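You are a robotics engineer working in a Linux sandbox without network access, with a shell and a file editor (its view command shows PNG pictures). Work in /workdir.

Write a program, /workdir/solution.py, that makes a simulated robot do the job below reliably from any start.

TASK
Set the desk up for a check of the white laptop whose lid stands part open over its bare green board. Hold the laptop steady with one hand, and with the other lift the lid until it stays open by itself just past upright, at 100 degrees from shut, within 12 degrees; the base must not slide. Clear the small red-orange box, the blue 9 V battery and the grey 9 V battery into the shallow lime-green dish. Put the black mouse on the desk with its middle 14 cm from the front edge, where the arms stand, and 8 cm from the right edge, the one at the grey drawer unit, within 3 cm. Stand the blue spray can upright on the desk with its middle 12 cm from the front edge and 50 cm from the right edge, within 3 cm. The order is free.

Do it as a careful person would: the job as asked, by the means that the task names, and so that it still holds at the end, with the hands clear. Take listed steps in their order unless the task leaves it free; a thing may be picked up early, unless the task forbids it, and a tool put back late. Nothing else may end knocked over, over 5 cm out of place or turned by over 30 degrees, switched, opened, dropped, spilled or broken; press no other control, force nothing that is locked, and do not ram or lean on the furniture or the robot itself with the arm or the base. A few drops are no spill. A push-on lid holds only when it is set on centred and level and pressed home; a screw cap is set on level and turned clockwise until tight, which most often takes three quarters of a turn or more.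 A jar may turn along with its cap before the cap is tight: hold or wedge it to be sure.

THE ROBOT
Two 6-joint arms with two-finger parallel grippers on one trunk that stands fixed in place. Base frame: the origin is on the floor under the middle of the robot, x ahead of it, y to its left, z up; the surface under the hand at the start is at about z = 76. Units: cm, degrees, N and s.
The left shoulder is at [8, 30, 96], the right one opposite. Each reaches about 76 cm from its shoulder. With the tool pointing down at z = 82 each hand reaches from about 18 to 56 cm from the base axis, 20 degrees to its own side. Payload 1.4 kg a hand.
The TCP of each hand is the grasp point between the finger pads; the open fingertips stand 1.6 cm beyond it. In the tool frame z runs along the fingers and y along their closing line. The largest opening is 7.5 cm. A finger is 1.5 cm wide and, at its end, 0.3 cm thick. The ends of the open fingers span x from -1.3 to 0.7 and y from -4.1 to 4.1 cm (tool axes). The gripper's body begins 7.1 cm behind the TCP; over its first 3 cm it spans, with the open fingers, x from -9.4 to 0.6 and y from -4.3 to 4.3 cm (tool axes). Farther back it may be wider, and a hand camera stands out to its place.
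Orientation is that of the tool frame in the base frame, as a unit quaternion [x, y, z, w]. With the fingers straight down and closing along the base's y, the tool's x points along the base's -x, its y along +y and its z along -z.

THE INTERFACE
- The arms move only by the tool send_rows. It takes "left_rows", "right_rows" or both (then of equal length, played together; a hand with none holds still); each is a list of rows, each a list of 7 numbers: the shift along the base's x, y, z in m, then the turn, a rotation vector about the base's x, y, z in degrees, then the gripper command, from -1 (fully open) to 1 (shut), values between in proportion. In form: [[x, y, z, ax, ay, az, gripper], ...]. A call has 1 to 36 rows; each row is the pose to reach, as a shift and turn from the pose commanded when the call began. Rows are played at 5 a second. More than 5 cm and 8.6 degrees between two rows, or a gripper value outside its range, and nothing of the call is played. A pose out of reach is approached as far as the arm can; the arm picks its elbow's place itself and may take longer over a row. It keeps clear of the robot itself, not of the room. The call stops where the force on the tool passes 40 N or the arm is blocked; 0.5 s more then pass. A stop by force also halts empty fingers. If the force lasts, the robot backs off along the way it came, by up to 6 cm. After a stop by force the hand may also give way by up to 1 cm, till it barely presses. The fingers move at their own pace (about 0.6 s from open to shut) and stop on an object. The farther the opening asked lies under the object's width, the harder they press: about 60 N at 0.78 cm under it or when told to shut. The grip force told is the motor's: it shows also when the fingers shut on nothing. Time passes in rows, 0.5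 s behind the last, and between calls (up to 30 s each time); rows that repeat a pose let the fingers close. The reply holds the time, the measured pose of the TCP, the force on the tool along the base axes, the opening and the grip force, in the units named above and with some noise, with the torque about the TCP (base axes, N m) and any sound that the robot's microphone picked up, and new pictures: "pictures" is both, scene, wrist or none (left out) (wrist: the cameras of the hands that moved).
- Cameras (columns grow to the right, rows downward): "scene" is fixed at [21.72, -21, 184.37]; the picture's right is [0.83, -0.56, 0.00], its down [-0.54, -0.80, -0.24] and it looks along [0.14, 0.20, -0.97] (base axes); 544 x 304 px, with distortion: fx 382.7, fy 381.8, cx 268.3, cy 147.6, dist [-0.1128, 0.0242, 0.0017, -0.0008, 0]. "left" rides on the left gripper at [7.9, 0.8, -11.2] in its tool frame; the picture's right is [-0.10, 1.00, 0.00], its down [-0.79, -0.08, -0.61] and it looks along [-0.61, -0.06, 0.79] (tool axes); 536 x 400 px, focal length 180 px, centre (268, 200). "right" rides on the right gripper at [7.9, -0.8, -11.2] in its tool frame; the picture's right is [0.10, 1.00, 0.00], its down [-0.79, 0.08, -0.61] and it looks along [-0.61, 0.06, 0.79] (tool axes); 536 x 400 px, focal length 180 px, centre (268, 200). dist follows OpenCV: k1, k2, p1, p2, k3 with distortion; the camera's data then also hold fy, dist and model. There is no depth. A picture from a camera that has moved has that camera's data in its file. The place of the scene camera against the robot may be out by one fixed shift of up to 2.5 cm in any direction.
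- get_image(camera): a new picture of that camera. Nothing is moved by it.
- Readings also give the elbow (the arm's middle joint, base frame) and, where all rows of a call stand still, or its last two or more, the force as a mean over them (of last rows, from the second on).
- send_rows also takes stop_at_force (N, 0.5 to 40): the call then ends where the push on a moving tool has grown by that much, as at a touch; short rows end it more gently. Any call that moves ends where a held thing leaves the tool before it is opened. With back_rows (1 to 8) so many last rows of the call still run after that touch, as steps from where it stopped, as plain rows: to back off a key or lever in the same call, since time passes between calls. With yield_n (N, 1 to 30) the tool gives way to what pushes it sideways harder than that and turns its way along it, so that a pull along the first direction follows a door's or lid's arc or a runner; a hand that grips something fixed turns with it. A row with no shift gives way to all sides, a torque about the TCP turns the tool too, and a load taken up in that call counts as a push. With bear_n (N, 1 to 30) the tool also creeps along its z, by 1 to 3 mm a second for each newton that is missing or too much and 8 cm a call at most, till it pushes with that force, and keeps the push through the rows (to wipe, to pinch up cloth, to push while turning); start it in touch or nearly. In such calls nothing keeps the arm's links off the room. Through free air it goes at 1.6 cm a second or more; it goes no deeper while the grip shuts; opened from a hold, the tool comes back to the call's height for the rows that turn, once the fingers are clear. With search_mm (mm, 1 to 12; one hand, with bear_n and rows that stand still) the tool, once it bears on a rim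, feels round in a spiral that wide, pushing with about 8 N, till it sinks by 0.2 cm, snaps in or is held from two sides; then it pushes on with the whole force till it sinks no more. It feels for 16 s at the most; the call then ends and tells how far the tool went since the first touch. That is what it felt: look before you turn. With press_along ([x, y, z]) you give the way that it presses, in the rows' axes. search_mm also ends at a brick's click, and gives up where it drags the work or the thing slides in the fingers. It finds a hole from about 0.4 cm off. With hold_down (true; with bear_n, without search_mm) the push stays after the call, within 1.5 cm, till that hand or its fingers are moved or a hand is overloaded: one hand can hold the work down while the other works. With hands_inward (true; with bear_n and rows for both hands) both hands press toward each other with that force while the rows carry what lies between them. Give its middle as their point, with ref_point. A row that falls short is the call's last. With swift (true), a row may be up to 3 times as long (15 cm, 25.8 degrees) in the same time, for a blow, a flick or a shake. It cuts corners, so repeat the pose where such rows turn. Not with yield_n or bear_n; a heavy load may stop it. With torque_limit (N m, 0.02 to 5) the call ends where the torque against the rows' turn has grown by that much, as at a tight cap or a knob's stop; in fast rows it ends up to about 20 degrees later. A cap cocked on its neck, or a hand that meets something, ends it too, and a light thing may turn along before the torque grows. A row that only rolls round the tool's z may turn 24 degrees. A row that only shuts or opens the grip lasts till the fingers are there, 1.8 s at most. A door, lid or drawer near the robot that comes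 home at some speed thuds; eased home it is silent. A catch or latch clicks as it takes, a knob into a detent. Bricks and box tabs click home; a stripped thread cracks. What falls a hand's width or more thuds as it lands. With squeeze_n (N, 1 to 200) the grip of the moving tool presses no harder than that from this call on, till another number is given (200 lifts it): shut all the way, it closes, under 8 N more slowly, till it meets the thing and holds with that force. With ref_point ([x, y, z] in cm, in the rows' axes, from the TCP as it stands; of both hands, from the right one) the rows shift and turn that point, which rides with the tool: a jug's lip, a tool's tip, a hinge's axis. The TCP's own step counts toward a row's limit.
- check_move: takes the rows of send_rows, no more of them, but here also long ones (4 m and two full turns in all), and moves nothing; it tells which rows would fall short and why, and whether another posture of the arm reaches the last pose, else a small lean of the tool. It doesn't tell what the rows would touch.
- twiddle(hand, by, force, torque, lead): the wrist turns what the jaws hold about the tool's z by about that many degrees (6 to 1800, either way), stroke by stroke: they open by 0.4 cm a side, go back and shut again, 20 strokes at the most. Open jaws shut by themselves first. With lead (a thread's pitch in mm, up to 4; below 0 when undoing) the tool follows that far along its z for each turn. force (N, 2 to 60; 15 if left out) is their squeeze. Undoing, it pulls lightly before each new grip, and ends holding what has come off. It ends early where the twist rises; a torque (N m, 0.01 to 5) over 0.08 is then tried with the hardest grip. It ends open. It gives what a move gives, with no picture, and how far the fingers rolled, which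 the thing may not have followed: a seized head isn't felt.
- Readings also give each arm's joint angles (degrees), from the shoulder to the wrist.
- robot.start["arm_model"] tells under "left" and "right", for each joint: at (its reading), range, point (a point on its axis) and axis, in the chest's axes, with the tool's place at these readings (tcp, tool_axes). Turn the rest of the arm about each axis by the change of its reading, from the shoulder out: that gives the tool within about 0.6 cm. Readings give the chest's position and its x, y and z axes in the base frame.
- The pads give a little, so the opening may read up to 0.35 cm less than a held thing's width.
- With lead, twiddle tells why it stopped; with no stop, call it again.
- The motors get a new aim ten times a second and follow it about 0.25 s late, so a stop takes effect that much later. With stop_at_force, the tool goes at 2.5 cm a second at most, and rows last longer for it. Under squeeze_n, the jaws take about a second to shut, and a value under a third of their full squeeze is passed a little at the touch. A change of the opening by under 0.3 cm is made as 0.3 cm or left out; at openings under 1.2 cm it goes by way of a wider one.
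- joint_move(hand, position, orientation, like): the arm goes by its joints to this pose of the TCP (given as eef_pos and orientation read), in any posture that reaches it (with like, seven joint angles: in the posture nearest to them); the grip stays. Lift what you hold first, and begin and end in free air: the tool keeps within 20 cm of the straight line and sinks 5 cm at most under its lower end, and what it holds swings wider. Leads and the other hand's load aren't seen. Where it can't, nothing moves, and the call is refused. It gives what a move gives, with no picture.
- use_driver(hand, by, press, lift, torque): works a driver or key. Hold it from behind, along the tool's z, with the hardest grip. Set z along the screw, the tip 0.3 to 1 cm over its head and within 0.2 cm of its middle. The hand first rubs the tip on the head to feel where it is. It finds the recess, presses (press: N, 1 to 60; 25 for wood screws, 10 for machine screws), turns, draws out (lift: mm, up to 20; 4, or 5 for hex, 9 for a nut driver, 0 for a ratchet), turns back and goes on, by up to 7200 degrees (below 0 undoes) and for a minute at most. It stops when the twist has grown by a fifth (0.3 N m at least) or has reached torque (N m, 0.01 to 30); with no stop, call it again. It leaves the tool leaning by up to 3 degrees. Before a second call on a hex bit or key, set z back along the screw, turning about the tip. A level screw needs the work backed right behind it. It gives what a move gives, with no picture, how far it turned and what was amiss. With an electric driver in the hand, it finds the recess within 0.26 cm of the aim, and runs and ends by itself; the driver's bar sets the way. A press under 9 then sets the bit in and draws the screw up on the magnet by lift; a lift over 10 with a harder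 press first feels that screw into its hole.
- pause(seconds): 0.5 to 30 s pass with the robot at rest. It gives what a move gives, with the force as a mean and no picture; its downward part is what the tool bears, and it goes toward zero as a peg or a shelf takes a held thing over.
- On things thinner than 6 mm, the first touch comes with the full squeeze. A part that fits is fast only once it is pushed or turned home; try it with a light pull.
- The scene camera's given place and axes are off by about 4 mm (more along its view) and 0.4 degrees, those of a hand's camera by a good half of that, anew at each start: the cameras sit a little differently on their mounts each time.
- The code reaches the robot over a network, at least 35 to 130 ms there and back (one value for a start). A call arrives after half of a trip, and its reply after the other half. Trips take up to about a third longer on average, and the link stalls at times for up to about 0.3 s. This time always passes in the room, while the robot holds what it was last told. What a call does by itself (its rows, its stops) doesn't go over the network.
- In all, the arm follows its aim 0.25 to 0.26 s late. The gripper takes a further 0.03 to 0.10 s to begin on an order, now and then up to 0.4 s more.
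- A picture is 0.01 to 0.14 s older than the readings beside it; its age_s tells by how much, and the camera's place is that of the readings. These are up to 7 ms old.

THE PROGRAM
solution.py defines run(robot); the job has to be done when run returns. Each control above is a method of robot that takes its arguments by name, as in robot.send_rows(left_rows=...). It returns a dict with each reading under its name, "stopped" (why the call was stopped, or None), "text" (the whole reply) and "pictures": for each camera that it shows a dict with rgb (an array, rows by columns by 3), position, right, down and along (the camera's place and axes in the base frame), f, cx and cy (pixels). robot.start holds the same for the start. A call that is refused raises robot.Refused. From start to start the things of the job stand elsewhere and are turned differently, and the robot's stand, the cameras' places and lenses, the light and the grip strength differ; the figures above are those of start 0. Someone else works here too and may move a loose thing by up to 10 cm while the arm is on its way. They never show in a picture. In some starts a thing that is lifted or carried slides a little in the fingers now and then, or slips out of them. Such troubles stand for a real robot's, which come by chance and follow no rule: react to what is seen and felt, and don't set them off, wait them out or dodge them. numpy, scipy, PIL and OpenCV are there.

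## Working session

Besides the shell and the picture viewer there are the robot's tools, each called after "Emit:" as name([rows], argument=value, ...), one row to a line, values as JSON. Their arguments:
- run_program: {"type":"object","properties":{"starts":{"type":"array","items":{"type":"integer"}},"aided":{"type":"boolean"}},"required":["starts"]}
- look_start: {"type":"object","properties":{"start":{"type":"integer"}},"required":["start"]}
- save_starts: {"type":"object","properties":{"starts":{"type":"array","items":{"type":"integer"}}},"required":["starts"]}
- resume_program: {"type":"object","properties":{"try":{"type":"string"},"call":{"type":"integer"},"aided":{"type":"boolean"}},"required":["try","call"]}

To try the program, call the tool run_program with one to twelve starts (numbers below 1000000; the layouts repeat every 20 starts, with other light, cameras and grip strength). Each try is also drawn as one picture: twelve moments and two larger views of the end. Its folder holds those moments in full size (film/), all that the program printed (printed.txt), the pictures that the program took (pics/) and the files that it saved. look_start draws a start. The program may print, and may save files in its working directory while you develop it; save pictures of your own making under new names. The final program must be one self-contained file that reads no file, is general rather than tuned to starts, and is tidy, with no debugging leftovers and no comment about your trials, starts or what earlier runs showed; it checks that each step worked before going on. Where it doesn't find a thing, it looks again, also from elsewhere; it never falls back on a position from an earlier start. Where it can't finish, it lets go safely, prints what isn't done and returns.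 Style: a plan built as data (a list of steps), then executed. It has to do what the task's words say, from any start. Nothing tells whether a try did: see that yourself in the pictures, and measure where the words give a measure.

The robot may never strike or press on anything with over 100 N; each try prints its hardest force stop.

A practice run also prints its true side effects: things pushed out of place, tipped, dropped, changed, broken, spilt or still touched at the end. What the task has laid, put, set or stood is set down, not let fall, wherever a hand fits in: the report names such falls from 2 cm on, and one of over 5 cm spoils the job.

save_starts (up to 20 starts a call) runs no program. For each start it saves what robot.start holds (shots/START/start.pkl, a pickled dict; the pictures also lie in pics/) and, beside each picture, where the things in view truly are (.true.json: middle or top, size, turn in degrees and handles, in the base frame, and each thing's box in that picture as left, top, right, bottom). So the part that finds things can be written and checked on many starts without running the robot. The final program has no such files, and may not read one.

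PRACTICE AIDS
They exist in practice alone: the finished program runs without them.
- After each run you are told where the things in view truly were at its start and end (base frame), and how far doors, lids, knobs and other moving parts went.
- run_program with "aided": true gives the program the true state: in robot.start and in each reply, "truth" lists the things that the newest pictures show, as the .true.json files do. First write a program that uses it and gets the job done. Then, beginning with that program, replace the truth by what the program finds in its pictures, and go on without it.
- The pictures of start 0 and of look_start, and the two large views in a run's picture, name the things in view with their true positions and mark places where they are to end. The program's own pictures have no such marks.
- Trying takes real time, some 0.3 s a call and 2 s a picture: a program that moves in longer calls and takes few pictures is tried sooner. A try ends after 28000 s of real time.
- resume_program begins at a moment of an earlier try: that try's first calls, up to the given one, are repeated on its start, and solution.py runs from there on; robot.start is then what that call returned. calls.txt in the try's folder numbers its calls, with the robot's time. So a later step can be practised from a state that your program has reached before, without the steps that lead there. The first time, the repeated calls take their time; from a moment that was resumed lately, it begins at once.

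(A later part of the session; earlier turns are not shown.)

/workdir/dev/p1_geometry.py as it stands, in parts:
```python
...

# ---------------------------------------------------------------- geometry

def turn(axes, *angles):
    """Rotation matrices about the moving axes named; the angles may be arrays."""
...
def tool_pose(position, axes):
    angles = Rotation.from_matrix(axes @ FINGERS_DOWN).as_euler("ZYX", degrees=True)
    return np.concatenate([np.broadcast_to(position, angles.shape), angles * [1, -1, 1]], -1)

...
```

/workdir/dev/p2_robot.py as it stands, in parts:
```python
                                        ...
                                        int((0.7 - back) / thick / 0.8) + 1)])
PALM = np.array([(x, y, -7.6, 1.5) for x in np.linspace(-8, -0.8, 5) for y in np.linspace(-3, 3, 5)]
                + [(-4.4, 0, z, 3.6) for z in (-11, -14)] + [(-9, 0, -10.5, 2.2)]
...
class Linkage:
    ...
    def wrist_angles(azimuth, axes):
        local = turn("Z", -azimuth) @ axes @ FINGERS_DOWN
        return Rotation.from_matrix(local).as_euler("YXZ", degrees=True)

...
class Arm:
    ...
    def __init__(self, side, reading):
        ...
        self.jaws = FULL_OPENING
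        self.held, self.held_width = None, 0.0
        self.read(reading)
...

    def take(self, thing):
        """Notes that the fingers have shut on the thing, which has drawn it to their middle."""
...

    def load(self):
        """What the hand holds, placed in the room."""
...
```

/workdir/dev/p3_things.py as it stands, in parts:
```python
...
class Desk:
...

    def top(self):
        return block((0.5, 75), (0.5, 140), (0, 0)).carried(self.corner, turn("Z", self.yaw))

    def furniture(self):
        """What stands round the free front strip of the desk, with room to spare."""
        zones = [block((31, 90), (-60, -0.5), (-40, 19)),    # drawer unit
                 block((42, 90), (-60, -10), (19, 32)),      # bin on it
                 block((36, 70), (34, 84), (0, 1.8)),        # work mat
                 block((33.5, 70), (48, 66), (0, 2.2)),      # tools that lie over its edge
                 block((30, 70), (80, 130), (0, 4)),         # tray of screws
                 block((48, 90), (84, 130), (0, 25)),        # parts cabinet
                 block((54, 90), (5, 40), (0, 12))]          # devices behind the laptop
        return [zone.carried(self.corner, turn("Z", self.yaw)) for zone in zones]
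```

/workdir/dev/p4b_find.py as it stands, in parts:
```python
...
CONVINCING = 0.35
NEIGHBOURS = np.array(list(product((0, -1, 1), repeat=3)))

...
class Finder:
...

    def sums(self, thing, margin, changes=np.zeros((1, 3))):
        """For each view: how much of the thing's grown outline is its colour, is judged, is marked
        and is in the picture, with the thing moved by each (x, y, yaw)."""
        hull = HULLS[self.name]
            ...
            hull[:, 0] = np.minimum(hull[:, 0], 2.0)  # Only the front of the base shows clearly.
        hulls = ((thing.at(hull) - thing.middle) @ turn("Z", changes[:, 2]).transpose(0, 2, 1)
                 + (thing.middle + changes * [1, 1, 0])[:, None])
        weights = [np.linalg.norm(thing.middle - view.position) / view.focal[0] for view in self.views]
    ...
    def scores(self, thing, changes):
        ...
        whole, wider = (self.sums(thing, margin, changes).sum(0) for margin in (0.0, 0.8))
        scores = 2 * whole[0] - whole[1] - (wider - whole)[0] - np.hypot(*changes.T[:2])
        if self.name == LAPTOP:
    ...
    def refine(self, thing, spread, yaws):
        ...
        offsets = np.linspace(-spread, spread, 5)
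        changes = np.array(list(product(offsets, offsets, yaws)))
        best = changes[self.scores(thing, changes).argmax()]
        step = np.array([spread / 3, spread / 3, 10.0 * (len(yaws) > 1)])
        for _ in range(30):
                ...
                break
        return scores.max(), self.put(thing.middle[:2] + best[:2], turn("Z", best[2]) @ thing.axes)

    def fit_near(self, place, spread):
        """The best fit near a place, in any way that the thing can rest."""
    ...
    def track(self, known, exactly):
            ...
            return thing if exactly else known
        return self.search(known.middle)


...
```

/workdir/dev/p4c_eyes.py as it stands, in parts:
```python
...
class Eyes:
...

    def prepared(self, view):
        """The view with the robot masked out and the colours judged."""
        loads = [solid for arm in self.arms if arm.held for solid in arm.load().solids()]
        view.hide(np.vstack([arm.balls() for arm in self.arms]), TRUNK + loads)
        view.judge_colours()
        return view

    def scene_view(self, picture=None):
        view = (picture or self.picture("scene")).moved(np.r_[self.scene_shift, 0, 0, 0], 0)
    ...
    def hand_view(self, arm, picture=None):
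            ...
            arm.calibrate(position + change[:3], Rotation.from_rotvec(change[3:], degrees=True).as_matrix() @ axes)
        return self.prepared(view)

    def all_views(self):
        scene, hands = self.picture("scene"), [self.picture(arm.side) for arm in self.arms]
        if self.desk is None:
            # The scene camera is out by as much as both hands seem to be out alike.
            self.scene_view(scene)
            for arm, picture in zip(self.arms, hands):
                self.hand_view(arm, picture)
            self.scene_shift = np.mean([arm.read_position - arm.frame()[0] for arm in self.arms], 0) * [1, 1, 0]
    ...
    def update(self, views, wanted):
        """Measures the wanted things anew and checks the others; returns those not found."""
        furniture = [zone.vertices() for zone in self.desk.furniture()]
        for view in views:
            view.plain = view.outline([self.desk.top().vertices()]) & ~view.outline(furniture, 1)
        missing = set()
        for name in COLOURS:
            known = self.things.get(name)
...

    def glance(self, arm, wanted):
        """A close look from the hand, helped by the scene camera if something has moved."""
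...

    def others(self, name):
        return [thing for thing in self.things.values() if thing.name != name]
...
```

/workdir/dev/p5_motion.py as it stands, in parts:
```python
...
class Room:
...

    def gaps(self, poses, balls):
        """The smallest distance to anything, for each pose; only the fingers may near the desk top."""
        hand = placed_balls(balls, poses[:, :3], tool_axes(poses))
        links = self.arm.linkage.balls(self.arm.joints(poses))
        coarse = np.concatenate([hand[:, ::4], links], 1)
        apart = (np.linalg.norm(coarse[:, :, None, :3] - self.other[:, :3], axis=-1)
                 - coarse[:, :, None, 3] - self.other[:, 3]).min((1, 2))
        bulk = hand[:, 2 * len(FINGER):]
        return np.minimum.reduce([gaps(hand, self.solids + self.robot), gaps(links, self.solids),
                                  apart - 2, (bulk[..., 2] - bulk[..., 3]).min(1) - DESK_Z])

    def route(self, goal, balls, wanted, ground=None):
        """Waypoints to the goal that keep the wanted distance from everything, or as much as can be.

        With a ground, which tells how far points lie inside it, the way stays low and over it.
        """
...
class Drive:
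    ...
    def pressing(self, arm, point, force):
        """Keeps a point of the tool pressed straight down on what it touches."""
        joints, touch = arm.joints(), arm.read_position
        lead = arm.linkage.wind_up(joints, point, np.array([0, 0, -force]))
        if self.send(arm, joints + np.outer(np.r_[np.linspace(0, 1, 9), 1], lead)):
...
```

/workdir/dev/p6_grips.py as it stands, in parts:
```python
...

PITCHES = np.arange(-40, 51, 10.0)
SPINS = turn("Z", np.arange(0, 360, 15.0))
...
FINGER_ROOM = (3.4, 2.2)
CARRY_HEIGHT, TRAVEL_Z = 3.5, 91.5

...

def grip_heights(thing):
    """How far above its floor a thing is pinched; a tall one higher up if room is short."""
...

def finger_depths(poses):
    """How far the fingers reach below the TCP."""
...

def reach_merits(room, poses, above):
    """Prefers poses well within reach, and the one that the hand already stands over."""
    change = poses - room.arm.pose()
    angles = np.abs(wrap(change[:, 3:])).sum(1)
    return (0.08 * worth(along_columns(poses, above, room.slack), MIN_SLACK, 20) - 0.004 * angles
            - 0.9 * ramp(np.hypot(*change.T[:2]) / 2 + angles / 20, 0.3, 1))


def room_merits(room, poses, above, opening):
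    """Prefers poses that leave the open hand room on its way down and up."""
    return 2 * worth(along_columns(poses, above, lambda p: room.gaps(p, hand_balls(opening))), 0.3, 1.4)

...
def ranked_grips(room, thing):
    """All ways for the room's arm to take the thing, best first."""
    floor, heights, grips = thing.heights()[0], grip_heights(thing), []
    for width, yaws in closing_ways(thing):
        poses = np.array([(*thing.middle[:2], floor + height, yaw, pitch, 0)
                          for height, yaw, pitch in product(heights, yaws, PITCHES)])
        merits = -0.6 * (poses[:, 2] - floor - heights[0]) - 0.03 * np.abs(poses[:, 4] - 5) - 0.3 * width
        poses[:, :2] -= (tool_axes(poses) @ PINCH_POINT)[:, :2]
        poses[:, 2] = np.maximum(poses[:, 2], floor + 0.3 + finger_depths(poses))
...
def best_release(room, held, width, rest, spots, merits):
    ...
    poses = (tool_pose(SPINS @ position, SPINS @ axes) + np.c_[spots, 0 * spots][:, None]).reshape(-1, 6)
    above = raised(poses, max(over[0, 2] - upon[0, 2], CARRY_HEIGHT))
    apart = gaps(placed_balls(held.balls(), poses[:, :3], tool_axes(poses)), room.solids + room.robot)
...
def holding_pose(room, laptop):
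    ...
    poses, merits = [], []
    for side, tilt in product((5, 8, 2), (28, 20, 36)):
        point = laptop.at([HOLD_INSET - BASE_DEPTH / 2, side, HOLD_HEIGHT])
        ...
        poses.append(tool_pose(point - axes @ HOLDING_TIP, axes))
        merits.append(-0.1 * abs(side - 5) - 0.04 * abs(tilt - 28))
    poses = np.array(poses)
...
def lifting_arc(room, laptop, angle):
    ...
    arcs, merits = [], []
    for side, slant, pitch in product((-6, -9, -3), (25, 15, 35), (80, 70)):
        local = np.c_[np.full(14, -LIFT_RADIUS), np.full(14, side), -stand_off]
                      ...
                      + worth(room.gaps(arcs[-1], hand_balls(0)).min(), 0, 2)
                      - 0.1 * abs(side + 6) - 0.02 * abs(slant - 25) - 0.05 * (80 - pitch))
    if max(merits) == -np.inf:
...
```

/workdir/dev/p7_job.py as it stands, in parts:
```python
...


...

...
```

View /workdir/tmp/a.png

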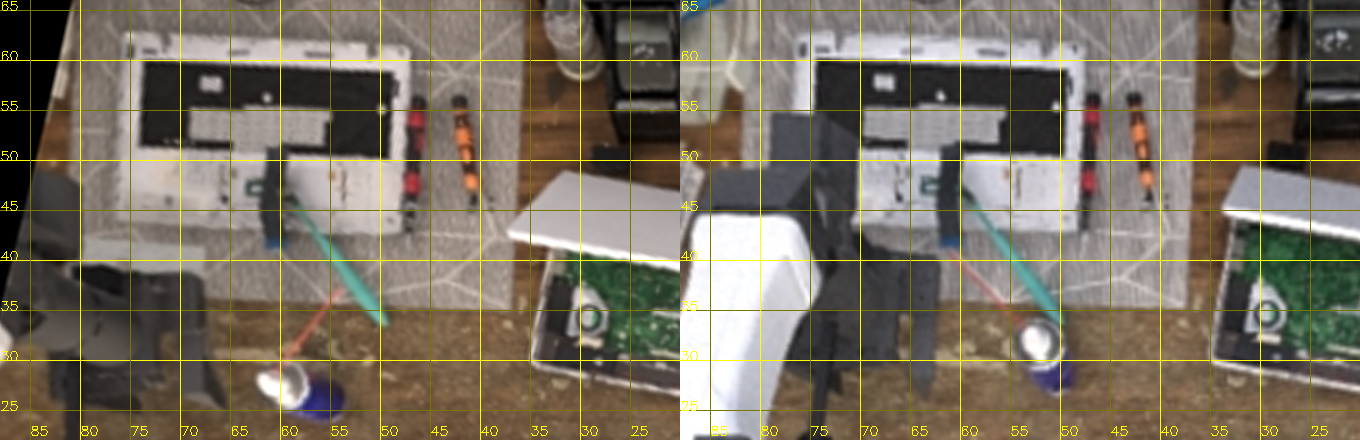

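```bash
cd /workdir/tmp; cp -r ../dev ../tmp/dev_v009; cat > e20.py <<'E'
from ed import *
# ---- furniture
between(P3,'    def top(self):',None,'''    def top(self):
        return block((0.5, 75), (0.5, 140), (0, 0)).carried(self.corner, turn("Z", self.yaw))

    def mat(self):
        return block((35.5, 70), (35, 84), (0, 0.2)).carried(self.corner, turn("Z", self.yaw))

    def furniture(self):
        """What stands round the free front strip of the desk, with room to spare."""
        zones = [block((31, 90), (-60, -0.5), (-40, 19)),    # drawer unit
                 block((42, 90), (-60, -10), (19, 32)),      # bin on it
                 block((40.5, 70), (38, 80), (0, 2.2)),      # parts on the mat
                 Solid(np.array([40.5, 54.7, 1.1]), turn("Z", 37), (17, 1.8, 2.2)),  # toothbrush
                 block((30, 70), (80, 130), (0, 4)),         # tray of screws
                 block((48, 90), (84, 130), (0, 25)),        # parts cabinet
                 block((54, 90), (5, 40), (0, 12))]          # devices behind the laptop
        return [zone.carried(self.corner, turn("Z", self.yaw)) for zone in zones]
''')
# ---- finder with shifts in 3-D
sub(P4B,'NEIGHBOURS = np.array(list(product((0, -1, 1), repeat=3)))','NEIGHBOURS = np.array(list(product((0, -1, 1), (0, -1, 1), (0,), (0, -1, 1))))')
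sub(P4B,'changes=np.zeros((1, 3))):','changes=np.zeros((1, 4))):')
sub(P4B,'moved by each (x, y, yaw)."""','moved by each (x, y, z, yaw)."""')
sub(P4B,'''turn("Z", changes[:, 2]).transpose(0, 2, 1)
                 + (thing.middle + changes * [1, 1, 0])[:, None])''','''turn("Z", changes[:, 3]).transpose(0, 2, 1)
                 + (thing.middle + changes[:, :3])[:, None])''')
sub(P4B,'- np.hypot(*changes.T[:2])','- np.linalg.norm(changes[:, :3], axis=1)')
sub(P4B,'product(offsets, offsets, yaws)','product(offsets, offsets, [0], yaws)')
sub(P4B,'[spread / 3, spread / 3, 10.0 * (len(yaws) > 1)]','[spread / 3, spread / 3, 0, 10.0 * (len(yaws) > 1)]')
sub(P4B,'turn("Z", best[2]) @ thing.axes)','turn("Z", best[3]) @ thing.axes)')
sub(P4B,'''    def fit_near(self''','''    def best_shift(self, thing, shifts):
        """That of the shifts by which the thing fits the views best."""
        return shifts[self.scores(thing, np.c_[shifts, np.zeros(len(shifts))]).argmax()]

    def fit_near(self''')
sub(P4B,'''        return self.search(known.middle)
''','''        return self.search(known.middle) if len(self.views) > 1 else None
''')
# ---- eyes
between(P4C,'    def prepared(self','    def scene_view','''    def prepared(self, view):
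        """The view with the robot masked out and the colours judged."""
        view.hide(np.vstack([arm.balls() for arm in self.arms]), TRUNK)
        view.judge_colours()
        return view

''')
sub(P4C,'''        return self.prepared(view)

    def all_views''','''        return self.prepared(view)

    def mark_plain(self, view):
        """Notes where the view has nothing but wood behind the things."""
        cover = [zone.vertices() for zone in (*self.desk.furniture(), self.desk.mat())]
        view.plain = view.outline([self.desk.top().vertices()]) & ~view.outline(cover, 1)
        return view

    def all_views''')
sub(P4C,'''        furniture = [zone.vertices() for zone in self.desk.furniture()]
        for view in views:
            view.plain = view.outline([self.desk.top().vertices()]) & ~view.outline(furniture, 1)
        missing = set()
''','''        loads = [solid.vertices() for arm in self.arms if arm.held for solid in arm.load().solids()]
        for view in views:
            self.mark_plain(view).hidden |= view.outline(loads, 4)
        missing = set()
''')
between(P4C,'    def glance(self','    def others','''    def load_shift(self, arm, view, shifts):
        """By which of the shifts the load lies off from where it is thought to be."""
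        finder = Finder(arm.held.name, [self.mark_plain(view)], self.desk, self.others(arm.held.name))
        return finder.best_shift(arm.load(), shifts)

    def measure_grip(self, arm):
        """Measures where a thing that still stands on the desk sits between the fingers."""
        view = self.hand_view(arm)
        along = np.cross(arm.frame()[1][:, 1], [0, 0, 1])
        arm.shift_load(self.load_shift(arm, view, np.outer(np.linspace(-1, 1, 41), along)))

    def glance(self, arm, wanted=()):
        """A close look from the hand, helped by the scene camera if something has moved.

        Returns the names of the things that have moved, on the desk or in the fingers.
        """
        view, before, moved = self.hand_view(arm), dict(self.things), set()
        if arm.held:
            slide = self.load_shift(arm, view, np.outer(np.linspace(-3.6, 1.6, 53), [0, 0, 1]))
            if abs(slide[2]) > 0.6:
                arm.shift_load(slide)
                moved.add(arm.held.name)
        missing = self.update([view], wanted)
        if missing:
            missing = self.update([view, self.scene_view()], missing)
        for name in missing & set(wanted):
            raise Trouble(f"the {name} is no longer where it was")
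        return moved | {name for name, thing in before.items()
                        if np.linalg.norm(self.things[name].middle - thing.middle) > 1.5}

''')
# ---- arm
between(P2,'    def take(self','    def load(self','''    def take(self, thing, width):
        """Notes that the fingers have shut on the thing, which has drawn it to their middle."""
        held = thing.seen_from(*self.frame())
        self.held = held.carried([0, -held.middle[1], 0], np.eye(3))
        self.held_width, self.slid = min(self.opening, width), 0.0

    def holds(self):
        return self.opening > self.held_width - 0.6

    def shift_load(self, shift):
        self.held = self.held.carried(shift @ self.frame()[1], np.eye(3))
        self.slid -= shift[2]

''')
sub(P2,'self.held, self.held_width = None, 0.0','self.held, self.held_width, self.slid = None, 0.0, 0.0')
sub(P2,'''PALM = np.array(''','''HAND_CAMERA = np.array([7.9, 0, -11.2])
PALM = np.array(''')
# ---- room
between(P5,'    def gaps(self, poses, balls)','    def route(','''    def gaps(self, poses, balls):
        """The smallest distance to anything, for each pose; only the fingers may near the desk top."""
        readings = self.arm.as_read(poses)
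        hand = placed_balls(balls, poses[:, :3], tool_axes(poses))
        links = self.arm.linkage.balls(self.arm.linkage.joints(*readings))
        coarse = np.concatenate([hand[:, ::4], links], 1)
        apart = (np.linalg.norm(coarse[:, :, None, :3] - self.other[:, :3], axis=-1)
                 - coarse[:, :, None, 3] - self.other[:, 3]).min((1, 2))
        bulk = hand[:, 2 * len(FINGER):]
        # The robot keeps clear of its own body by its readings, however far these are out.
        as_read = gaps(placed_balls(balls, *readings), self.robot) - 0.2
        return np.minimum.reduce([gaps(hand, self.solids + self.robot), gaps(links, self.solids), as_read,
                                  apart - 2, (bulk[..., 2] - bulk[..., 3]).min(1) - DESK_Z])

''')
sub(P5,'''        """Keeps a point of the tool pressed straight down on what it touches."""''','''        """Keeps a point of the tool pressed with a force on what it touches."""''')
sub(P5,'np.array([0, 0, -force]))','force)')
# ---- grips
sub(P6,'PITCHES = np.arange(-40, 51, 10.0)','PITCHES = np.arange(-40, 41, 10.0)')
sub(P6,'CARRY_HEIGHT, TRAVEL_Z = 3.5, 91.5','TRAVEL_Z = 91.5')
between(P6,'def grip_heights','def finger_depths','''def grip_points(thing):
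    """Where a thing may be pinched, the best place first."""
    floor, top = thing.heights()
    foot = np.r_[thing.middle[:2], floor]
    if thing.name == MOUSE:
        return foot + np.outer([0, -0.6, 0.6, -1.2, 1.2], thing.axes[:, 1])
    if thing.name == CAN and not thing.upright:
        return foot + [0, 0, 2.3] + np.outer([1.5, 3, 0], thing.axes[:, 2])
    heights = [6.5, 7.7] if top - floor > 6 else [2.7, 3.9] if top - floor > 4.7 else [0]
    return foot + np.outer(heights, [0, 0, 1])


def carry_height(name):
    """Things are carried as low as they can be; the small ones have to clear the dish's rim."""
    return 1.6 if name in (MOUSE, CAN) else 3.6


''')
between(P6,'def reach_merits','def room_merits','''def reach_merits(room, poses, above):
    """Prefers poses well within reach and in the camera's sight, and the one that the hand is over."""
    change = poses - room.arm.pose()
    angles = np.abs(wrap(change[:, 3:])).sum(1)
    sight_lines = np.linspace(above[:, :3] + tool_axes(above) @ HAND_CAMERA, poses[:, :3], 8)
    return (0.08 * worth(along_columns(poses, above, room.slack), MIN_SLACK, 20) - 0.004 * angles
            - 0.9 * ramp(np.hypot(*change.T[:2]) / 2 + angles / 20, 0.3, 1)
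            - 1.2 * ramp(TRUNK[0].distance(sight_lines).min(0), 0.8, -0.4))


''')
sub(P6,'floor, heights, grips = thing.heights()[0], grip_heights(thing), []','floor, points, grips = thing.heights()[0], grip_points(thing), []')
sub(P6,'''        poses = np.array([(*thing.middle[:2], floor + height, yaw, pitch, 0)
                          for height, yaw, pitch in product(heights, yaws, PITCHES)])
        merits = -0.6 * (poses[:, 2] - floor - heights[0]) - 0.03 * np.abs(poses[:, 4] - 5) - 0.3 * width
''','''        poses = np.array([(*point, yaw, pitch, 0) for point, yaw, pitch in product(points, yaws, PITCHES)])
        merits = (-0.7 * np.linalg.norm(poses[:, :3] - points[0], axis=1)
                  - 0.03 * np.abs(poses[:, 4] - 5) - 0.3 * width)
''')
sub(P6,'max(over[0, 2] - upon[0, 2], CARRY_HEIGHT))','max(over[0, 2] - upon[0, 2], carry_height(held.name)))')
sub(P6,'product((5, 8, 2), (28, 20, 36))','product((3, 6, 0), (28, 20, 36))')
sub(P6,'abs(side - 5)','abs(side - 3)')
sub(P6,'product((-6, -9, -3), (25, 15, 35), (80, 70))','product((-4, -6, -9), (25, 15, 35), (80, 70))')
sub(P6,'abs(side + 6)','abs(side + 4)')
# ---- hands
sub(P7,'SQUEEZE, HOLD_FORCE = 30, 10\nLOOKS = 6','SQUEEZE, HOLD_FORCE = 35, 20\nLOOKS, LEG = 8, 4')
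between(P7,'def arrived','class Hands','''def alike(pose, other):
    change = pose - other
    return np.linalg.norm(change[:3]) < 1.2 and np.abs(wrap(change[3:])).sum() < 12


''')
sub(P7,'''        self.eyes = Eyes(robot, self.arms)
''','''        self.eyes = Eyes(robot, self.arms)
        self.failed_grips = []
''')
between(P7,'    def travel(self','    def withdraw','''    def travel(self, arm, goal, within=None):
        """Moves an empty hand round all that is known; slowly, and closer by, to an exact goal."""
        route = self.room(arm).route(goal, hand_balls(max(arm.jaws, arm.opening)), 1.2 if within else 2.5)
        self.drive.move(arm, route, 2.0 if within else 3.0, within)

''')
between(P7,'    def choose_grip','    def let_go','''    def choose_grip(self, step, arms, count):
        """The best of the grips with which the step's thing can also be set down as asked."""
        thing, best, best_merit = self.eyes.things[step.name], None, -np.inf
        for arm in arms:
            room, tried = self.room(arm, step.name), 0
            grips = ranked_grips(room, thing)
            for grip in grips:
                grip.merit -= 2 * sum(alike(grip.pose, pose) for pose in self.failed_grips)
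            for grip in sorted(grips, key=lambda grip: -grip.merit)[:60]:
                held = thing.seen_from(grip.pose[:3], tool_axes(grip.pose))
                release = best_release(room, held, grip.width, set_down_axes(thing), *step.spots(self.eyes))
                if release and grip.merit + release.merit > best_merit:
                    best, best_merit = grip, grip.merit + release.merit
                tried += release is not None
                if tried == count:
                    break
        if best is None:
            raise Trouble(f"there is no room to take the {step.name} and set it down")
        return best

    def pick(self, step):
        """Shuts a hand on the step's thing; returns the arm that holds it."""
        grip = self.choose_grip(step, self.arms, 3)
        arm = grip.arm
        try:
            arm.jaws = grip.opening
            self.travel(arm, overhead(self.room(arm), grip.above))
            for _ in range(LOOKS):
                self.eyes.glance(arm, [step.name])
                grip = self.choose_grip(step, [arm], 2)
                arm.jaws, ready = grip.opening, alike(arm.pose(), grip.above)
                self.travel(arm, grip.above, within=0.3 if ready else 0.6)
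                if ready:
                    self.close_on(step.name, grip)
                    return arm
            raise Trouble(f"the {step.name} does not stay in sight under the hand")
        except Trouble:
            self.failed_grips.append(grip.pose)
            raise

    def close_on(self, name, grip):
        arm = grip.arm
        if self.drive.lower(arm, grip.pose) > 0.8:
            raise Trouble(f"the fingers do not get down round the {name}")
        self.drive.set_jaws(arm, 0, rows=6, squeeze_n=SQUEEZE)
        if abs(arm.opening - grip.width) > 0.7:
            found = arm.opening
            self.drive.set_jaws(arm, grip.opening)
            raise Trouble(f"the fingers shut to {found:.1f} cm on the {name}, not {grip.width}")
        arm.take(self.eyes.things.pop(name), grip.width)
        self.eyes.measure_grip(arm)

    def hoist(self, arm):
        """Lifts the load to its carrying height, and again if it slides down in the fingers."""
        for _ in range(4):
            lift = DESK_Z + carry_height(arm.held.name) - arm.load().heights()[0]
            if abs(lift) < 0.6:
                return
            self.drive.move(arm, [raised(arm.pose(), lift)], 1.0, within=0.5)
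            self.eyes.glance(arm)

    def carry(self, arm, goal, watched):
        """Carries the load in short legs, till it is there or a look shows that something has moved."""
        balls = np.vstack([hand_balls(arm.opening), arm.held.balls()])
        route = self.room(arm).route(goal, balls, 1.4, self.eyes.ground)
        poses = trace(unwound(arm, [arm.pose(), *route]), 1.0)
        for leg in np.array_split(poses, np.ceil(len(poses) / LEG)):
            self.drive.move(arm, leg, 1.5)
            moved = self.eyes.glance(arm, watched)
            if moved:
                break
        return moved

    def place(self, arm, find_spots, watched):
        """Carries the held thing low over the desk and sets it down on the best of the spots."""
        name, rest = arm.held.name, set_down_axes(arm.load())
        early_touch, chases = None, 0
        self.hoist(arm)
        for look in range(LOOKS):
            spots, merits = find_spots(self.eyes)
            if early_touch is not None:
                merits = merits - 3 * ramp(np.hypot(*(spots - early_touch).T[:2]), 4, 0)
            release = best_release(self.room(arm), arm.held, arm.held_width, rest, spots, merits)
            if release is None:
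                raise Trouble(f"there is no room to set the {name} down")
            over = raised(release.pose, spots[0, 2] * -1 + DESK_Z + carry_height(name))
            if not (look and alike(arm.pose(), over)):
                moved = self.carry(arm, over, watched)
                chases += not moved.isdisjoint(watched)
                if chases > 2:
                    raise Trouble(f"the place for the {name} keeps moving")
                if name in moved:
                    self.hoist(arm)
                continue
            self.drive.move(arm, [over], 1.0, within=0.3)
            doubt = 0.2 + 0.25 * abs(arm.slid)
            if self.drive.lower(arm, raised(release.pose, -doubt)) < 0.8 + doubt or early_touch is not None:
                return self.let_go(arm, release.opening, release.above)
            # Either something lies under it, or it has just slid down in the fingers.
            early_touch = arm.load().middle
            self.hoist(arm)
        raise Trouble(f"the {name} does not get to its place")

''')
sub(P7,'spots[0, 2] * -1 + DESK_Z + carry_height(name))','DESK_Z + carry_height(name) - spots[0, 2])')
between(P7,'    def free(self','    def open_lid','''    def free(self, arm):
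        """Sets down whatever the hand still holds, on the nearest free spot, and opens the hand."""
        if arm.held and arm.holds():
            load, desk = arm.load(), self.eyes.desk
            spots = np.array([desk.point(*place) for place in product(range(4, 30, 3), range(5, 70, 3))])
            away = np.linalg.norm(spots - load.middle, axis=1)
            nearest = np.argsort(away)[:60]
            attempt(self.place, arm, lambda eyes: (spots[nearest], -0.2 * away[nearest]), [])
        if arm.held and arm.holds():
            attempt(self.drive.follow, arm, [raised(arm.pose(), DESK_Z - arm.load().heights()[0])], 0.6)
        if arm.held:
            self.let_go(arm, min(arm.held_width + 2.4, FULL_OPENING), raised(arm.pose(), 3))

''')
sub(P7,'self.eyes.glance(holder, [])','self.eyes.glance(holder)',2)
sub(P7,'''        with self.drive.pressing(holder, HOLDING_TIP, HOLD_FORCE):''','''        # The press leans a little toward the front, against the push on the lid.
        with self.drive.pressing(holder, HOLDING_TIP, laptop.axes @ [-0.12, 0, -1] * HOLD_FORCE):''')
between(P7,'def attempt','def run','')
sub(P1,'''

# ---------------------------------------------------------------- geometry''','''

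def attempt(skill, *arguments):
    try:
        skill(*arguments)
    except Trouble as trouble:
        print("Trouble:", trouble)


# ---------------------------------------------------------------- geometry''')
sub(P1,'''    angles = Rotation.from_matrix(axes @ FINGERS_DOWN).as_euler("ZYX", degrees=True)
    return np.concatenate([np.broadcast_to(position, angles.shape), angles * [1, -1, 1]], -1)''','''    m = axes @ FINGERS_DOWN
    angles = np.degrees(np.stack([np.arctan2(m[..., 1, 0], m[..., 0, 0]),
                                  np.arctan2(m[..., 2, 0], np.hypot(m[..., 2, 1], m[..., 2, 2])),
                                  np.arctan2(m[..., 2, 1], m[..., 2, 2])], -1))
    return np.concatenate([np.broadcast_to(position, angles.shape), angles], -1)''')
sub(P2,'''        local = turn("Z", -azimuth) @ axes @ FINGERS_DOWN
        return Rotation.from_matrix(local).as_euler("YXZ", degrees=True)''','''        m = turn("Z", -azimuth) @ axes @ FINGERS_DOWN
        return np.degrees(np.stack([np.arctan2(m[..., 0, 2], m[..., 2, 2]),
                                    np.arctan2(-m[..., 1, 2], np.hypot(m[..., 1, 0], m[..., 1, 1])),
                                    np.arctan2(m[..., 1, 0], m[..., 1, 1])], -1))''')
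E
python3 e20.py; python3 - <<'E'
from ds import *
p=np.random.uniform(-80,80,(5,6)); print(abs(tool_pose(p[:,:3],tool_axes(p))-p).max(), abs(Linkage.wrist_angles(np.zeros(5),turn('YXZ',*p[:,3:].T)@FINGERS_DOWN)-p[:,3:]).max())
E
sed -i 's/a.take(th)/a.take(th,g.width)/; s/CARRY_HEIGHT/carry_height(step.name)/g; s/H.travel(a,raised(rel.pose,carry_height(step.name)))/go(a,H.room(a).route(raised(rel.pose,carry_height(step.name)),np.vstack([hand_balls(a.opening),a.held.balls()]),1.4,E.ground))/' t11.py; nproc; for s in $(seq 0 19); do echo $s; done | OMP_NUM_THREADS=1 xargs -P 4 -I{} sh -c 'python3 t11.py {} > o11_{}.txt 2>&1'; for s in $(seq 0 19); do cat o11_$s.txt; done | grep -v route | cut -c1-150 | tr -s ' '
```

```text
7.105427357601002e-15 7.105427357601002e-15
2
start 0
 red-o l [ 38. 11. 78. 262. -10. 0.] 5.8 m=4.4 -> [ 29. -0. 78. -113. -10. 0.] 5.8 m=9.3 [ 3.8 -0. ] 2.5s 3.0s
 blue l [46. 9. 79. -2. 0. 0.] 6.0 m=4.5 -> [ 26. -8. 79. -107. 0. 0.] 6.0 m=9.6 [-4.5 0. ] 1.7s 2.3s
 grey r [ 42. -16. 79. 103. 10. 0.] 5.2 m=5.0 -> [27. -5. 79. 88. 10. 0.] 5.2 m=8.5 [-0.8 0. ] 2.5s 3.3s
 mouse r [ 23. -21. 78. -14. -10. 0.] 7.5 m=3.4 -> [ 34. -26. 78. -14. -10. 0.] 7.5 m=8.1 [14. 8.] 1.1s 1.5s
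 spray l [ 47. 22. 84. 285. 30. 0.] 7.5 m=2.6 -> [ 32. 16. 84. -78. 30. -0.] 7.5 m=8.1 [12. 50.] 1.1s 1.4s
 hold [ 49. -10. 79. 50. 0. -28.] [29.] [3.8] arc [ 52. -18. 89. 15. 80. 0.] [ 66. -21. 94. 15. 80. 0.] 22.0 3.8
start 1
 red-o l [ 36. 14. 78. -45. 10. 0.] 5.8 m=4.9 -> [ 36. 5. 78. -105. 10. 0.] 5.8 m=9.3 [-3.8 -0. ] 2.2s 2.7s
 blue l [ 59. 17. 79. -81. 40. 0.] 5.2 m=2.1 -> [ 34. -2. 79. -96. 40. 0.] 5.2 m=9.9 [3.7 0. ] 1.2s 10.8s
 grey r [47. -5. 79. 66. 10. 0.] 5.2 m=5.1 -> [35. 0. 79. 66. 10. -0.] 5.2 m=7.6 [0. 0.] 1.9s 2.7s
 mouse r [ 30. -19. 78. -261. 10. 0.] 7.5 m=3.9 -> [ 40. -21. 78. 99. 10. 0.] 7.5 m=8.1 [14. 8.] 1.4s 1.9s
 spray l [ 53. 28. 84. 300. 20. 0.] 7.5 m=2.6 -> [ 37. 21. 84. -60. 20. -0.] 7.5 m=7.7 [12. 50.] 1.0s 1.3s
 hold [ 54. -5. 79. 57. 0. -28.] [30.] [3.8] arc [ 57. -13. 89. 15. 80. 0.] [ 71. -16. 94. 15. 80. 0.] 30.0 3.1
start 2
 red-o l [40. 29. 78. 39. 0. 0.] 5.8 m=4.5 -> [35. 2. 78. 54. 0. 0.] 5.8 m=9.2 [ 2.2 -0. ] 1.2s 1.8s
 blue l [ 44. 23. 79. 268. 10. 0.] 6.0 m=4.8 -> [ 34. 9. 79. -77. 10. 0.] 6.0 m=9.9 [-4.5 0. ] 1.2s 1.6s
 grey r [ 37. -14. 79. 8. 10. 0.] 6.0 m=4.7 -> [35. 5. 79. 98. 10. -0.] 6.0 m=7.6 [-1.5 0. ] 1.8s 3.4s
 mouse r [ 30. -16. 78. 42. 10. 0.] 7.5 m=4.0 -> [ 39. -21. 78. 42. 10. 0.] 7.5 m=8.1 [14. 8.] 1.3s 1.6s
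 spray l [ 53. 23. 82. 240. -30. 0.] 7.5 m=2.8 -> [ 38. 21. 82. -120. -30. -0.] 7.5 m=8.1 [12. 50.] 0.9s 1.8s
 hold [ 54. -5. 79. 57. 0. -28.] [30.] [3.8] arc [ 57. -13. 89. 15. 80. 0.] [ 71. -16. 94. 15. 80. 0.] 30.0 3.1
start 3
 red-o l [ 35. 14. 78. -50. 10. 0.] 6.4 m=4.7 -> [ 25. 3. 78. -65. 10. 0.] 5.2 m=8.2 [-2.2 1.2] 2.7s 3.2s
 blue l [ 34. 5. 79. -15. 0. 0.] 5.2 m=4.9 -> [ 20. 3. 79. -15. 0. 0.] 5.2 m=9.1 [ 2.2 -0. ] 2.7s 3.5s
 grey r [29. -7. 79. 13. 0. 0.] 5.2 m=4.9 -> [ 25. 6. 79. 103. 0. 0.] 4.0 m=7.4 [-3. -2.4] 1.8s 2.8s
 mouse r [ 20. -11. 78. 17. -10. 0.] 7.5 m=2.7 -> [ 30. -26. 78. 17. -10. -0.] 7.5 m=8.1 [14. 8.] 1.3s 1.7s
 spray l [ 42. 22. 82. 300. 40. 0.] 7.5 m=2.7 -> [ 27. 16. 82. -77. 40. 0.] 7.5 m=7.6 [12. 50.] 1.3s 1.7s
 hold [ 44. -10. 79. 47. 0. -28.] [29.] [3.8] arc [ 47. -18. 89. 15. 80. 0.] [ 61. -21. 94. 15. 80. 0.] 16.0 3.8
start 4
 red-o r [30. 9. 78. 58. 10. 0.] 5.8 m=5.0 -> [30. -6. 78. 13. 10. 0.] 5.8 m=9.3 [-3.7 -0. ] 2.4s 2.8s
 blue l [47. 9. 79. 44. 10. 0.] 5.2 m=4.7 -> [37. -5. 79. 14. 10. -0.] 5.2 m=9.9 [3.7 0. ] 2.5s 3.0s
 grey r [ 40. -19. 79. -263. 10. 0.] 5.2 m=5.0 -> [33. -6. 79. 7. 10. 0.] 5.2 m=7.2 [0. 0.] 1.1s 1.7s
 mouse r [ 23. -21. 78. -37. -10. 0.] 7.5 m=3.3 -> [ 34. -26. 78. -37. -10. 0.] 7.5 m=8.1 [14. 8.] 1.1s 1.5s
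 spray l [ 48. 22. 84. 300. 10. 0.] 7.5 m=2.7 -> [ 32. 16. 84. -67. 10. 0.] 7.5 m=7.6 [12. 50.] 1.0s 1.4s
 hold [ 49. -10. 79. 50. 0. -28.] [29.] [3.8] arc [ 52. -18. 89. 15. 80. 0.] [ 66. -21. 94. 15. 80. 0.] 22.0 3.8
start 5
 red-o l [ 33. -0. 78. -48. 0. 0.] 5.8 m=4.9 -> [ 23. -7. 78. -63. 0. 0.] 5.8 m=9.4 [3.8 0. ] 2.4s 2.9s
 blue r [35. 21. 80. 19. 40. 0.] 5.2 m=3.3 -> [ 22. -1. 80. 139. 40. -0.] 5.2 m=8.8 [-3. 1.2] 2.1s 2.6s
 grey r [ 33. -18. 79. 59. -10. 0.] 6.0 m=4.5 -> [ 20. -3. 79. 44. -10. -0.] 4.8 m=5.8 [-1.5 -1.2] 4.1s 5.4s
 mouse r [ 25. -19. 78. 77. 10. 0.] 7.5 m=4.0 -> [ 29. -26. 78. 77. 10. 0.] 7.5 m=8.1 [14. 8.] 1.5s 1.9s
 spray r [43. 16. 82. 60. 40. 0.] 7.5 m=2.7 -> [27. 16. 82. 59. 40. 0.] 7.5 m=7.6 [12. 50.] 1.9s 2.3s
 hold [ 44. -10. 79. 47. 0. -28.] [29.] [3.8] arc [ 47. -18. 89. 15. 80. 0.] [ 61. -21. 94. 15. 80. 0.] 16.0 3.8
start 6
 red-o l [46. 26. 78. 3. 30. 0.] 6.4 m=3.6 -> [34. 8. 78. 18. 30. -0.] 6.4 m=8.8 [-2.2 -0. ] 1.2s 1.6s
 blue l [53. 11. 79. 9. 20. 0.] 5.2 m=4.6 -> [32. 4. 79. 39. 20. -0.] 5.2 m=9.5 [ 3. -0.] 1.2s 1.7s
 grey l [ 41. -10. 79. -11. 20. 0.] 6.0 m=4.4 -> [ 30. 6. 79. -41. 20. -0.] 4.8 m=5.9 [ 2.3 -2.4] 1.5s 7.2s
 mouse r [ 27. -11. 78. 83. 10. 0.] 7.5 m=4.0 -> [ 39. -21. 78. 83. 10. 0.] 7.5 m=8.1 [14. 8.] 1.3s 1.6s
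 spray l [ 52. 28. 84. 315. 30. 0.] 7.5 m=2.7 -> [ 37. 21. 84. -39. 30. -0.] 7.5 m=8.1 [12. 50.] 1.1s 1.5s
 hold [ 54. -5. 79. 57. 0. -28.] [30.] [3.8] arc [ 57. -13. 89. 15. 80. 0.] [ 71. -16. 94. 15. 80. 0.] 30.0 3.1
start 7
 red-o l [ 35. 19. 78. -102. 10. 0.] 5.8 m=4.8 -> [ 32. -4. 78. -147. 10. 0.] 5.8 m=9.1 [-3.8 -0. ] 1.6s 2.2s
 blue l [ 34. 6. 79. -69. 0. 0.] 5.2 m=5.0 -> [24. -7. 79. 6. 0. 0.] 5.2 m=9.7 [3.8 0. ] 2.5s 2.9s
 grey r [ 36. -22. 79. -5. 0. 0.] 5.2 m=4.8 -> [27. -6. 79. 10. 0. 0.] 5.2 m=7.3 [0. 0.] 1.9s 2.3s
 mouse r [ 23. -21. 78. -79. -20. 0.] 6.8 m=2.1 -> [ 29. -26. 78. -79. -20. 0.] 7.5 m=8.1 [14. 8.] 1.5s 2.0s
 spray l [ 44. 17. 84. 345. 30. 0.] 7.5 m=2.5 -> [ 27. 16. 84. -55. 30. 0.] 7.5 m=7.9 [12. 50.] 1.9s 2.3s
 hold [ 44. -10. 79. 47. 0. -28.] [29.] [3.8] arc [ 47. -18. 89. 15. 80. 0.] [ 61. -21. 94. 15. 80. 0.] 17.0 3.8
start 8
 red-o l [ 42. 9. 78. -38. 10. 0.] 5.8 m=4.5 -> [34. 4. 78. -8. 10. 0.] 5.8 m=9.4 [-3.7 0. ] 2.3s 2.8s
 blue l [45. 16. 79. 5. 0. 0.] 5.2 m=4.8 -> [27. 4. 79. 5. 0. 0.] 5.2 m=10.0 [3.7 0. ] 2.5s 3.0s
 grey l [ 35. -6. 79. -70. 10. 0.] 5.2 m=5.1 -> [ 30. 4. 79. -10. 10. 0.] 5.2 m=7.4 [0. 0.] 2.2s 2.7s
 mouse r [ 29. -17. 78. 43. 10. 0.] 7.5 m=4.0 -> [ 39. -21. 78. 43. 10. -0.] 7.5 m=8.1 [14. 8.] 1.3s 1.6s
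 spray l [ 54. 27. 84. 300. 20. 0.] 7.5 m=2.6 -> [ 37. 21. 84. -56. 20. -0.] 7.5 m=7.7 [12. 50.] 0.9s 1.3s
 hold [ 54. -5. 79. 57. 0. -28.] [30.] [3.8] arc [ 57. -13. 89. 15. 80. 0.] [ 71. -16. 94. 15. 80. 0.] 30.0 3.1
start 9
 red-o l [ 43. 15. 78. -78. 10. 0.] 6.4 m=4.7 -> [31. -6. 78. 12. 10. 0.] 5.2 m=8.9 [ 3.7 -0. ] 2.0s 2.5s
 blue l [ 45. 4. 79. -22. 10. 0.] 5.2 m=5.0 -> [ 25. -6. 79. -52. 10. 0.] 5.2 m=9.2 [-2.3 0. ] 2.6s 3.7s
 grey l [ 37. -19. 80. -69. 30. 0.] 5.2 m=3.5 -> [ 24. -9. 80. -129. 30. -0.] 5.2 m=8.5 [-4.5 -2.4] 3.4s 5.2s
 mouse r [ 29. -17. 78. 0. 0. 0.] 6.8 m=2.6 -> [ 34. -26. 78. -0. 0. 0.] 7.5 m=8.1 [14. 8.] 1.7s 2.3s
 spray l [ 49. 24. 82. 240. -30. 0.] 7.5 m=2.8 -> [ 33. 16. 82. -119. -30. -0.] 7.5 m=8.1 [12. 50.] 1.4s 2.1s
 hold [ 49. -10. 79. 50. 0. -28.] [29.] [3.8] arc [ 52. -18. 89. 15. 80. 0.] [ 66. -21. 94. 15. 80. 0.] 22.0 3.8
start 10
 red-o r [30. 10. 78. 56. 10. 0.] 6.4 m=4.8 -> [27. -7. 78. 56. 10. 0.] 5.2 m=9.2 [-3.7 -0. ] 2.5s 3.0s
 blue l [ 42. 16. 80. 245. -40. 0.] 5.2 m=2.7 -> [ 32. -0. 80. 50. -40. -0.] 5.2 m=9.3 [3.8 0. ] 1.4s 3.2s
 grey r [ 40. -18. 79. 27. 10. 0.] 5.2 m=5.0 -> [29. -4. 79. 42. 10. -0.] 5.2 m=7.9 [0. 0.] 2.8s 3.4s
 mouse r [ 26. -23. 78. 58. 10. 0.] 7.5 m=4.1 -> [ 34. -26. 78. 58. 10. 0.] 7.5 m=8.1 [14. 8.] 1.8s 2.3s
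 spray l [ 48. 21. 84. 330. 10. 0.] 7.5 m=2.6 -> [ 32. 16. 84. -34. 10. -0.] 7.5 m=7.6 [12. 50.] 1.6s 2.6s
 hold [ 49. -10. 79. 50. 0. -28.] [29.] [3.8] arc [ 52. -18. 89. 15. 80. 0.] [ 66. -21. 94. 15. 80. 0.] 22.0 3.8
start 11
 red-o l [ 44. 18. 78. -72. -10. 0.] 5.8 m=4.5 -> [ 35. 4. 78. -102. -10. 0.] 5.8 m=9.4 [3.8 0. ] 1.9s 2.6s
 blue l [ 36. 12. 79. -83. 10. 0.] 5.2 m=5.0 -> [ 33. -3. 79. -98. 10. 0.] 5.2 m=9.9 [-3.8 -0. ] 3.5s 4.4s
 grey r [ 35. -12. 79. 43. 10. 0.] 5.2 m=4.1 -> [34. -0. 79. 73. 10. -0.] 5.2 m=7.5 [-0. -0.] 2.7s 3.7s
 mouse r [ 23. -19. 78. -55. 0. 0.] 7.5 m=3.6 -> [ 34. -21. 78. -55. 0. 0.] 7.5 m=8.1 [14. 8.] 1.6s 2.1s
 spray l [ 48. 26. 84. 300. 10. 0.] 7.5 m=2.7 -> [ 32. 21. 84. -64. 10. -0.] 7.5 m=7.6 [12. 50.] 1.5s 2.2s
 hold [ 49. -5. 79. 54. 0. -28.] [30.] [3.8] arc [ 52. -13. 89. 15. 80. 0.] [ 66. -16. 94. 15. 80. 0.] 24.0 3.4
start 12
 red-o l [ 39. 13. 78. -17. 10. 0.] 5.8 m=4.8 -> [31. -1. 78. -2. 10. -0.] 5.8 m=9.4 [-3.8 0. ] 3.2s 3.9s
 blue l [ 52. 16. 79. -27. 10. 0.] 5.2 m=4.8 -> [39. -0. 79. 3. 10. 0.] 5.2 m=9.9 [ 3.8 -0. ] 1.7s 2.3s
 grey r [ 29. -21. 79. 91. 10. 0.] 5.2 m=5.0 -> [35. -1. 79. 16. 10. 0.] 5.2 m=7.2 [0. 0.] 2.6s 3.3s
 mouse r [ 36. -14. 78. 4. 10. 0.] 7.5 m=3.8 -> [ 34. -21. 78. 4. 10. 0.] 7.5 m=8.1 [14. 8.] 1.9s 2.4s
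 spray l [ 47. 25. 84. 300. 10. 0.] 7.5 m=2.7 -> [ 32. 21. 84. -54. 10. -0.] 7.5 m=7.6 [12. 50.] 1.5s 2.0s
 hold [ 49. -5. 79. 54. 0. -28.] [30.] [3.1] arc [ 52. -13. 89. 15. 80. 0.] [ 66. -16. 94. 15. 80. 0.] 24.0 3.4
start 13
 red-o l [ 31. 16. 78. -14. 10. 0.] 5.8 m=4.8 -> [ 31. 5. 78. -59. 10. -0.] 5.8 m=9.3 [ 3.7 -0. ] 2.8s 3.3s
 blue l [ 45. 15. 79. -55. 0. 0.] 5.2 m=5.1 -> [ 35. -1. 79. -55. 0. 0.] 5.2 m=10.0 [-3.7 0. ] 2.8s 3.5s
 grey r [ 38. -12. 79. 56. 10. 0.] 5.2 m=5.1 -> [ 33. 1. 79. 116. 10. -0.] 5.2 m=7.4 [-0. 0.] 2.6s 4.0s
 mouse r [ 23. -19. 78. 78. -10. 0.] 7.5 m=3.6 -> [ 34. -26. 78. 78. -10. 0.] 7.5 m=8.1 [14. 8.] 1.9s 2.5s
 spray l [ 47. 22. 82. 240. -30. 0.] 7.5 m=2.8 -> [ 33. 16. 82. -123. -30. -0.] 7.5 m=8.1 [12. 50.] 1.7s 2.7s
 hold [ 49. -10. 79. 50. 0. -28.] [29.] [3.8] arc [ 52. -18. 89. 15. 80. 0.] [ 66. -21. 94. 15. 80. 0.] 22.0 3.8
start 14
 TROUBLE red-orange box there is no room to take the red-orange box and set it down
 blue l [ 39. 28. 79. -74. 40. 0.] 5.2 m=4.2 -> [ 28. 5. 79. -74. 40. 0.] 5.2 m=9.3 [ 2.2 -0. ] 1.9s 3.4s
 grey r [ 29. -14. 79. 8. 0. 0.] 6.0 m=4.7 -> [ 21. 7. 79. -22. 0. 0.] 6.0 m=9.8 [-4.5 -0. ] 3.6s 4.3s
 mouse r [ 22. -10. 78. 22. -10. 0.] 7.5 m=3.5 -> [ 29. -21. 78. 22. -10. 0.] 7.5 m=8.1 [14. 8.] 1.8s 2.4s
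 spray l [ 43. 22. 84. 330. 10. 0.] 7.5 m=2.6 -> [ 27. 21. 84. -36. 10. -0.] 7.5 m=7.6 [12. 50.] 2.0s 3.9s
 hold [ 44. -5. 79. 51. 0. -28.] [30.] [3.8] arc [ 47. -13. 89. 15. 80. 0.] [ 61. -16. 94. 15. 80. 0.] 19.0 3.8
start 15
 red-o l [ 42. 12. 78. 233. -30. 0.] 6.4 m=1.7 -> [ 34. 1. 79. -142. -30. -0.] 6.4 m=7.5 [-3. -0.] 0.7s 2.5s
 blue r [50. 4. 80. 39. 30. 0.] 5.2 m=3.7 -> [28. -1. 80. 54. 30. -0.] 5.2 m=9.6 [3. 1.2] 3.7s 5.2s
 grey r [ 41. -17. 79. 58. 10. 0.] 6.0 m=4.9 -> [29. 3. 79. 88. 10. 0.] 4.8 m=7.6 [ 2.3 -2.4] 2.7s 9.7s
 mouse r [ 24. -11. 78. 99. 40. 0.] 6.8 m=2.5 -> [ 34. -26. 78. 84. 40. -0.] 7.5 m=8.0 [14. 8.] 2.3s 2.8s
 spray l [ 49. 18. 84. 285. 30. 0.] 7.5 m=2.6 -> [ 32. 16. 84. -78. 30. -0.] 7.5 m=8.1 [12. 50.] 1.7s 2.3s
 hold [ 49. -10. 79. 50. 0. -28.] [29.] [3.8] arc [ 52. -18. 89. 15. 80. 0.] [ 66. -21. 94. 15. 80. 0.] 22.0 3.8
start 16
 red-o l [ 37. 21. 78. 225. -20. 0.] 6.4 m=3.4 -> [ 36. -3. 79. -135. -20. 0.] 6.4 m=9.0 [-1.5 -1.2] 2.1s 3.6s
 blue l [ 44. 10. 79. -22. 10. 0.] 5.2 m=5.0 -> [ 30. -1. 79. -37. 10. 0.] 5.2 m=9.9 [ 3.7 -0. ] 3.1s 3.7s
 grey r [ 42. -25. 79. -7. 30. 0.] 6.0 m=4.1 -> [34. -7. 79. 53. 30. -0.] 4.8 m=8.1 [-2.2 2.4] 1.2s 1.7s
 mouse r [ 25. -26. 78. -33. -10. 0.] 7.5 m=3.3 -> [ 34. -26. 78. -33. -10. 0.] 7.5 m=8.1 [14. 8.] 1.6s 2.2s
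 spray l [ 48. 23. 84. 330. 10. 0.] 7.5 m=2.6 -> [ 32. 16. 84. -37. 10. 0.] 7.5 m=7.6 [12. 50.] 1.6s 2.6s
 hold [ 49. -10. 79. 50. 0. -28.] [29.] [3.8] arc [ 52. -18. 89. 15. 80. 0.] [ 66. -21. 94. 15. 80. 0.] 22.0 3.8
start 17
 red-o r [37. 21. 78. 53. 40. 0.] 5.8 m=4.1 -> [26. 4. 78. 83. 40. -0.] 5.8 m=9.3 [ 3.8 -0. ] 2.2s 3.0s
 blue l [51. 13. 79. 31. 10. 0.] 6.0 m=4.5 -> [ 25. -2. 79. -89. 10. 0.] 6.0 m=9.1 [-3.8 0. ] 3.5s 4.2s
 grey r [ 42. -11. 79. 4. 10. 0.] 6.0 m=4.7 -> [25. 1. 79. 79. 10. 0.] 6.0 m=7.6 [0. 0.] 3.2s 4.3s
 mouse r [ 36. -14. 78. 51. 10. 0.] 7.5 m=4.0 -> [ 34. -21. 78. 51. 10. -0.] 7.5 m=8.1 [14. 8.] 1.7s 2.1s
 spray l [ 49. 24. 84. 315. 20. 0.] 7.5 m=2.6 -> [ 32. 21. 84. -39. 20. 0.] 7.5 m=7.7 [12. 50.] 1.1s 1.5s
 hold [ 49. -5. 79. 54. 0. -28.] [30.] [3.8] arc [ 52. -13. 89. 15. 80. 0.] [ 66. -16. 94. 15. 80. 0.] 24.0 3.4
start 18
 red-o l [ 28. 12. 78. -56. 10. 0.] 5.8 m=4.9 -> [ 37. -4. 78. -11. 10. -0.] 5.8 m=9.4 [ 3.7 -0. ] 3.3s 4.0s
 blue l [ 43. 15. 79. -42. 0. 0.] 5.2 m=4.9 -> [ 30. -3. 79. -12. 0. 0.] 5.2 m=9.9 [-3.8 0. ] 4.1s 4.7s
 grey r [ 25. -23. 79. 30. 0. 0.] 6.0 m=4.7 -> [ 33. -4. 79. -15. 0. 0.] 6.0 m=7.8 [0. 0.] 1.3s 2.7s
 mouse r [ 29. -16. 78. 43. 10. 0.] 7.5 m=4.0 -> [ 34. -26. 78. 43. 10. 0.] 7.5 m=8.1 [14. 8.] 1.7s 2.3s
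 spray l [ 47. 23. 82. 300. 40. 0.] 7.5 m=2.7 -> [ 32. 16. 82. -55. 40. -0.] 7.5 m=7.6 [12. 50.] 1.1s 1.3s
 hold [ 49. -10. 79. 50. 0. -28.] [29.] [3.8] arc [ 52. -18. 89. 15. 80. 0.] [ 66. -21. 94. 15. 80. 0.] 22.0 3.8
start 19
 red-o l [ 43. 29. 78. 70. -20. 0.] 4.6 m=1.6 -> [ 23. 5. 79. -5. -20. -0.] 4.6 m=8.9 [3.8 0. ] 2.0s 7.1s
 blue l [ 45. 14. 79. -89. 0. 0.] 5.2 m=5.0 -> [ 30. 4. 79. -14. 0. 0.] 5.2 m=9.7 [-3.8 -0. ] 2.7s 3.2s
 grey l [ 27. -7. 79. -82. 0. 0.] 6.0 m=4.8 -> [27. 5. 79. -7. 0. 0.] 6.0 m=7.7 [0. 0.] 1.6s 2.0s
 mouse r [ 23. -21. 78. -45. -10. 0.] 7.5 m=3.3 -> [ 34. -21. 78. -45. -10. -0.] 7.5 m=8.1 [14. 8.] 0.7s 0.9s
 spray l [ 49. 26. 84. 300. 10. 0.] 7.5 m=2.7 -> [ 32. 21. 84. -64. 10. 0.] 7.5 m=7.6 [12. 50.] 0.8s 1.1s
 hold [ 49. -5. 79. 54. 0. -28.] [30.] [3.8] arc [ 52. -13. 89. 15. 80. 0.] [ 66. -16. 94. 15. 80. 0.] 24.0 3.4
```

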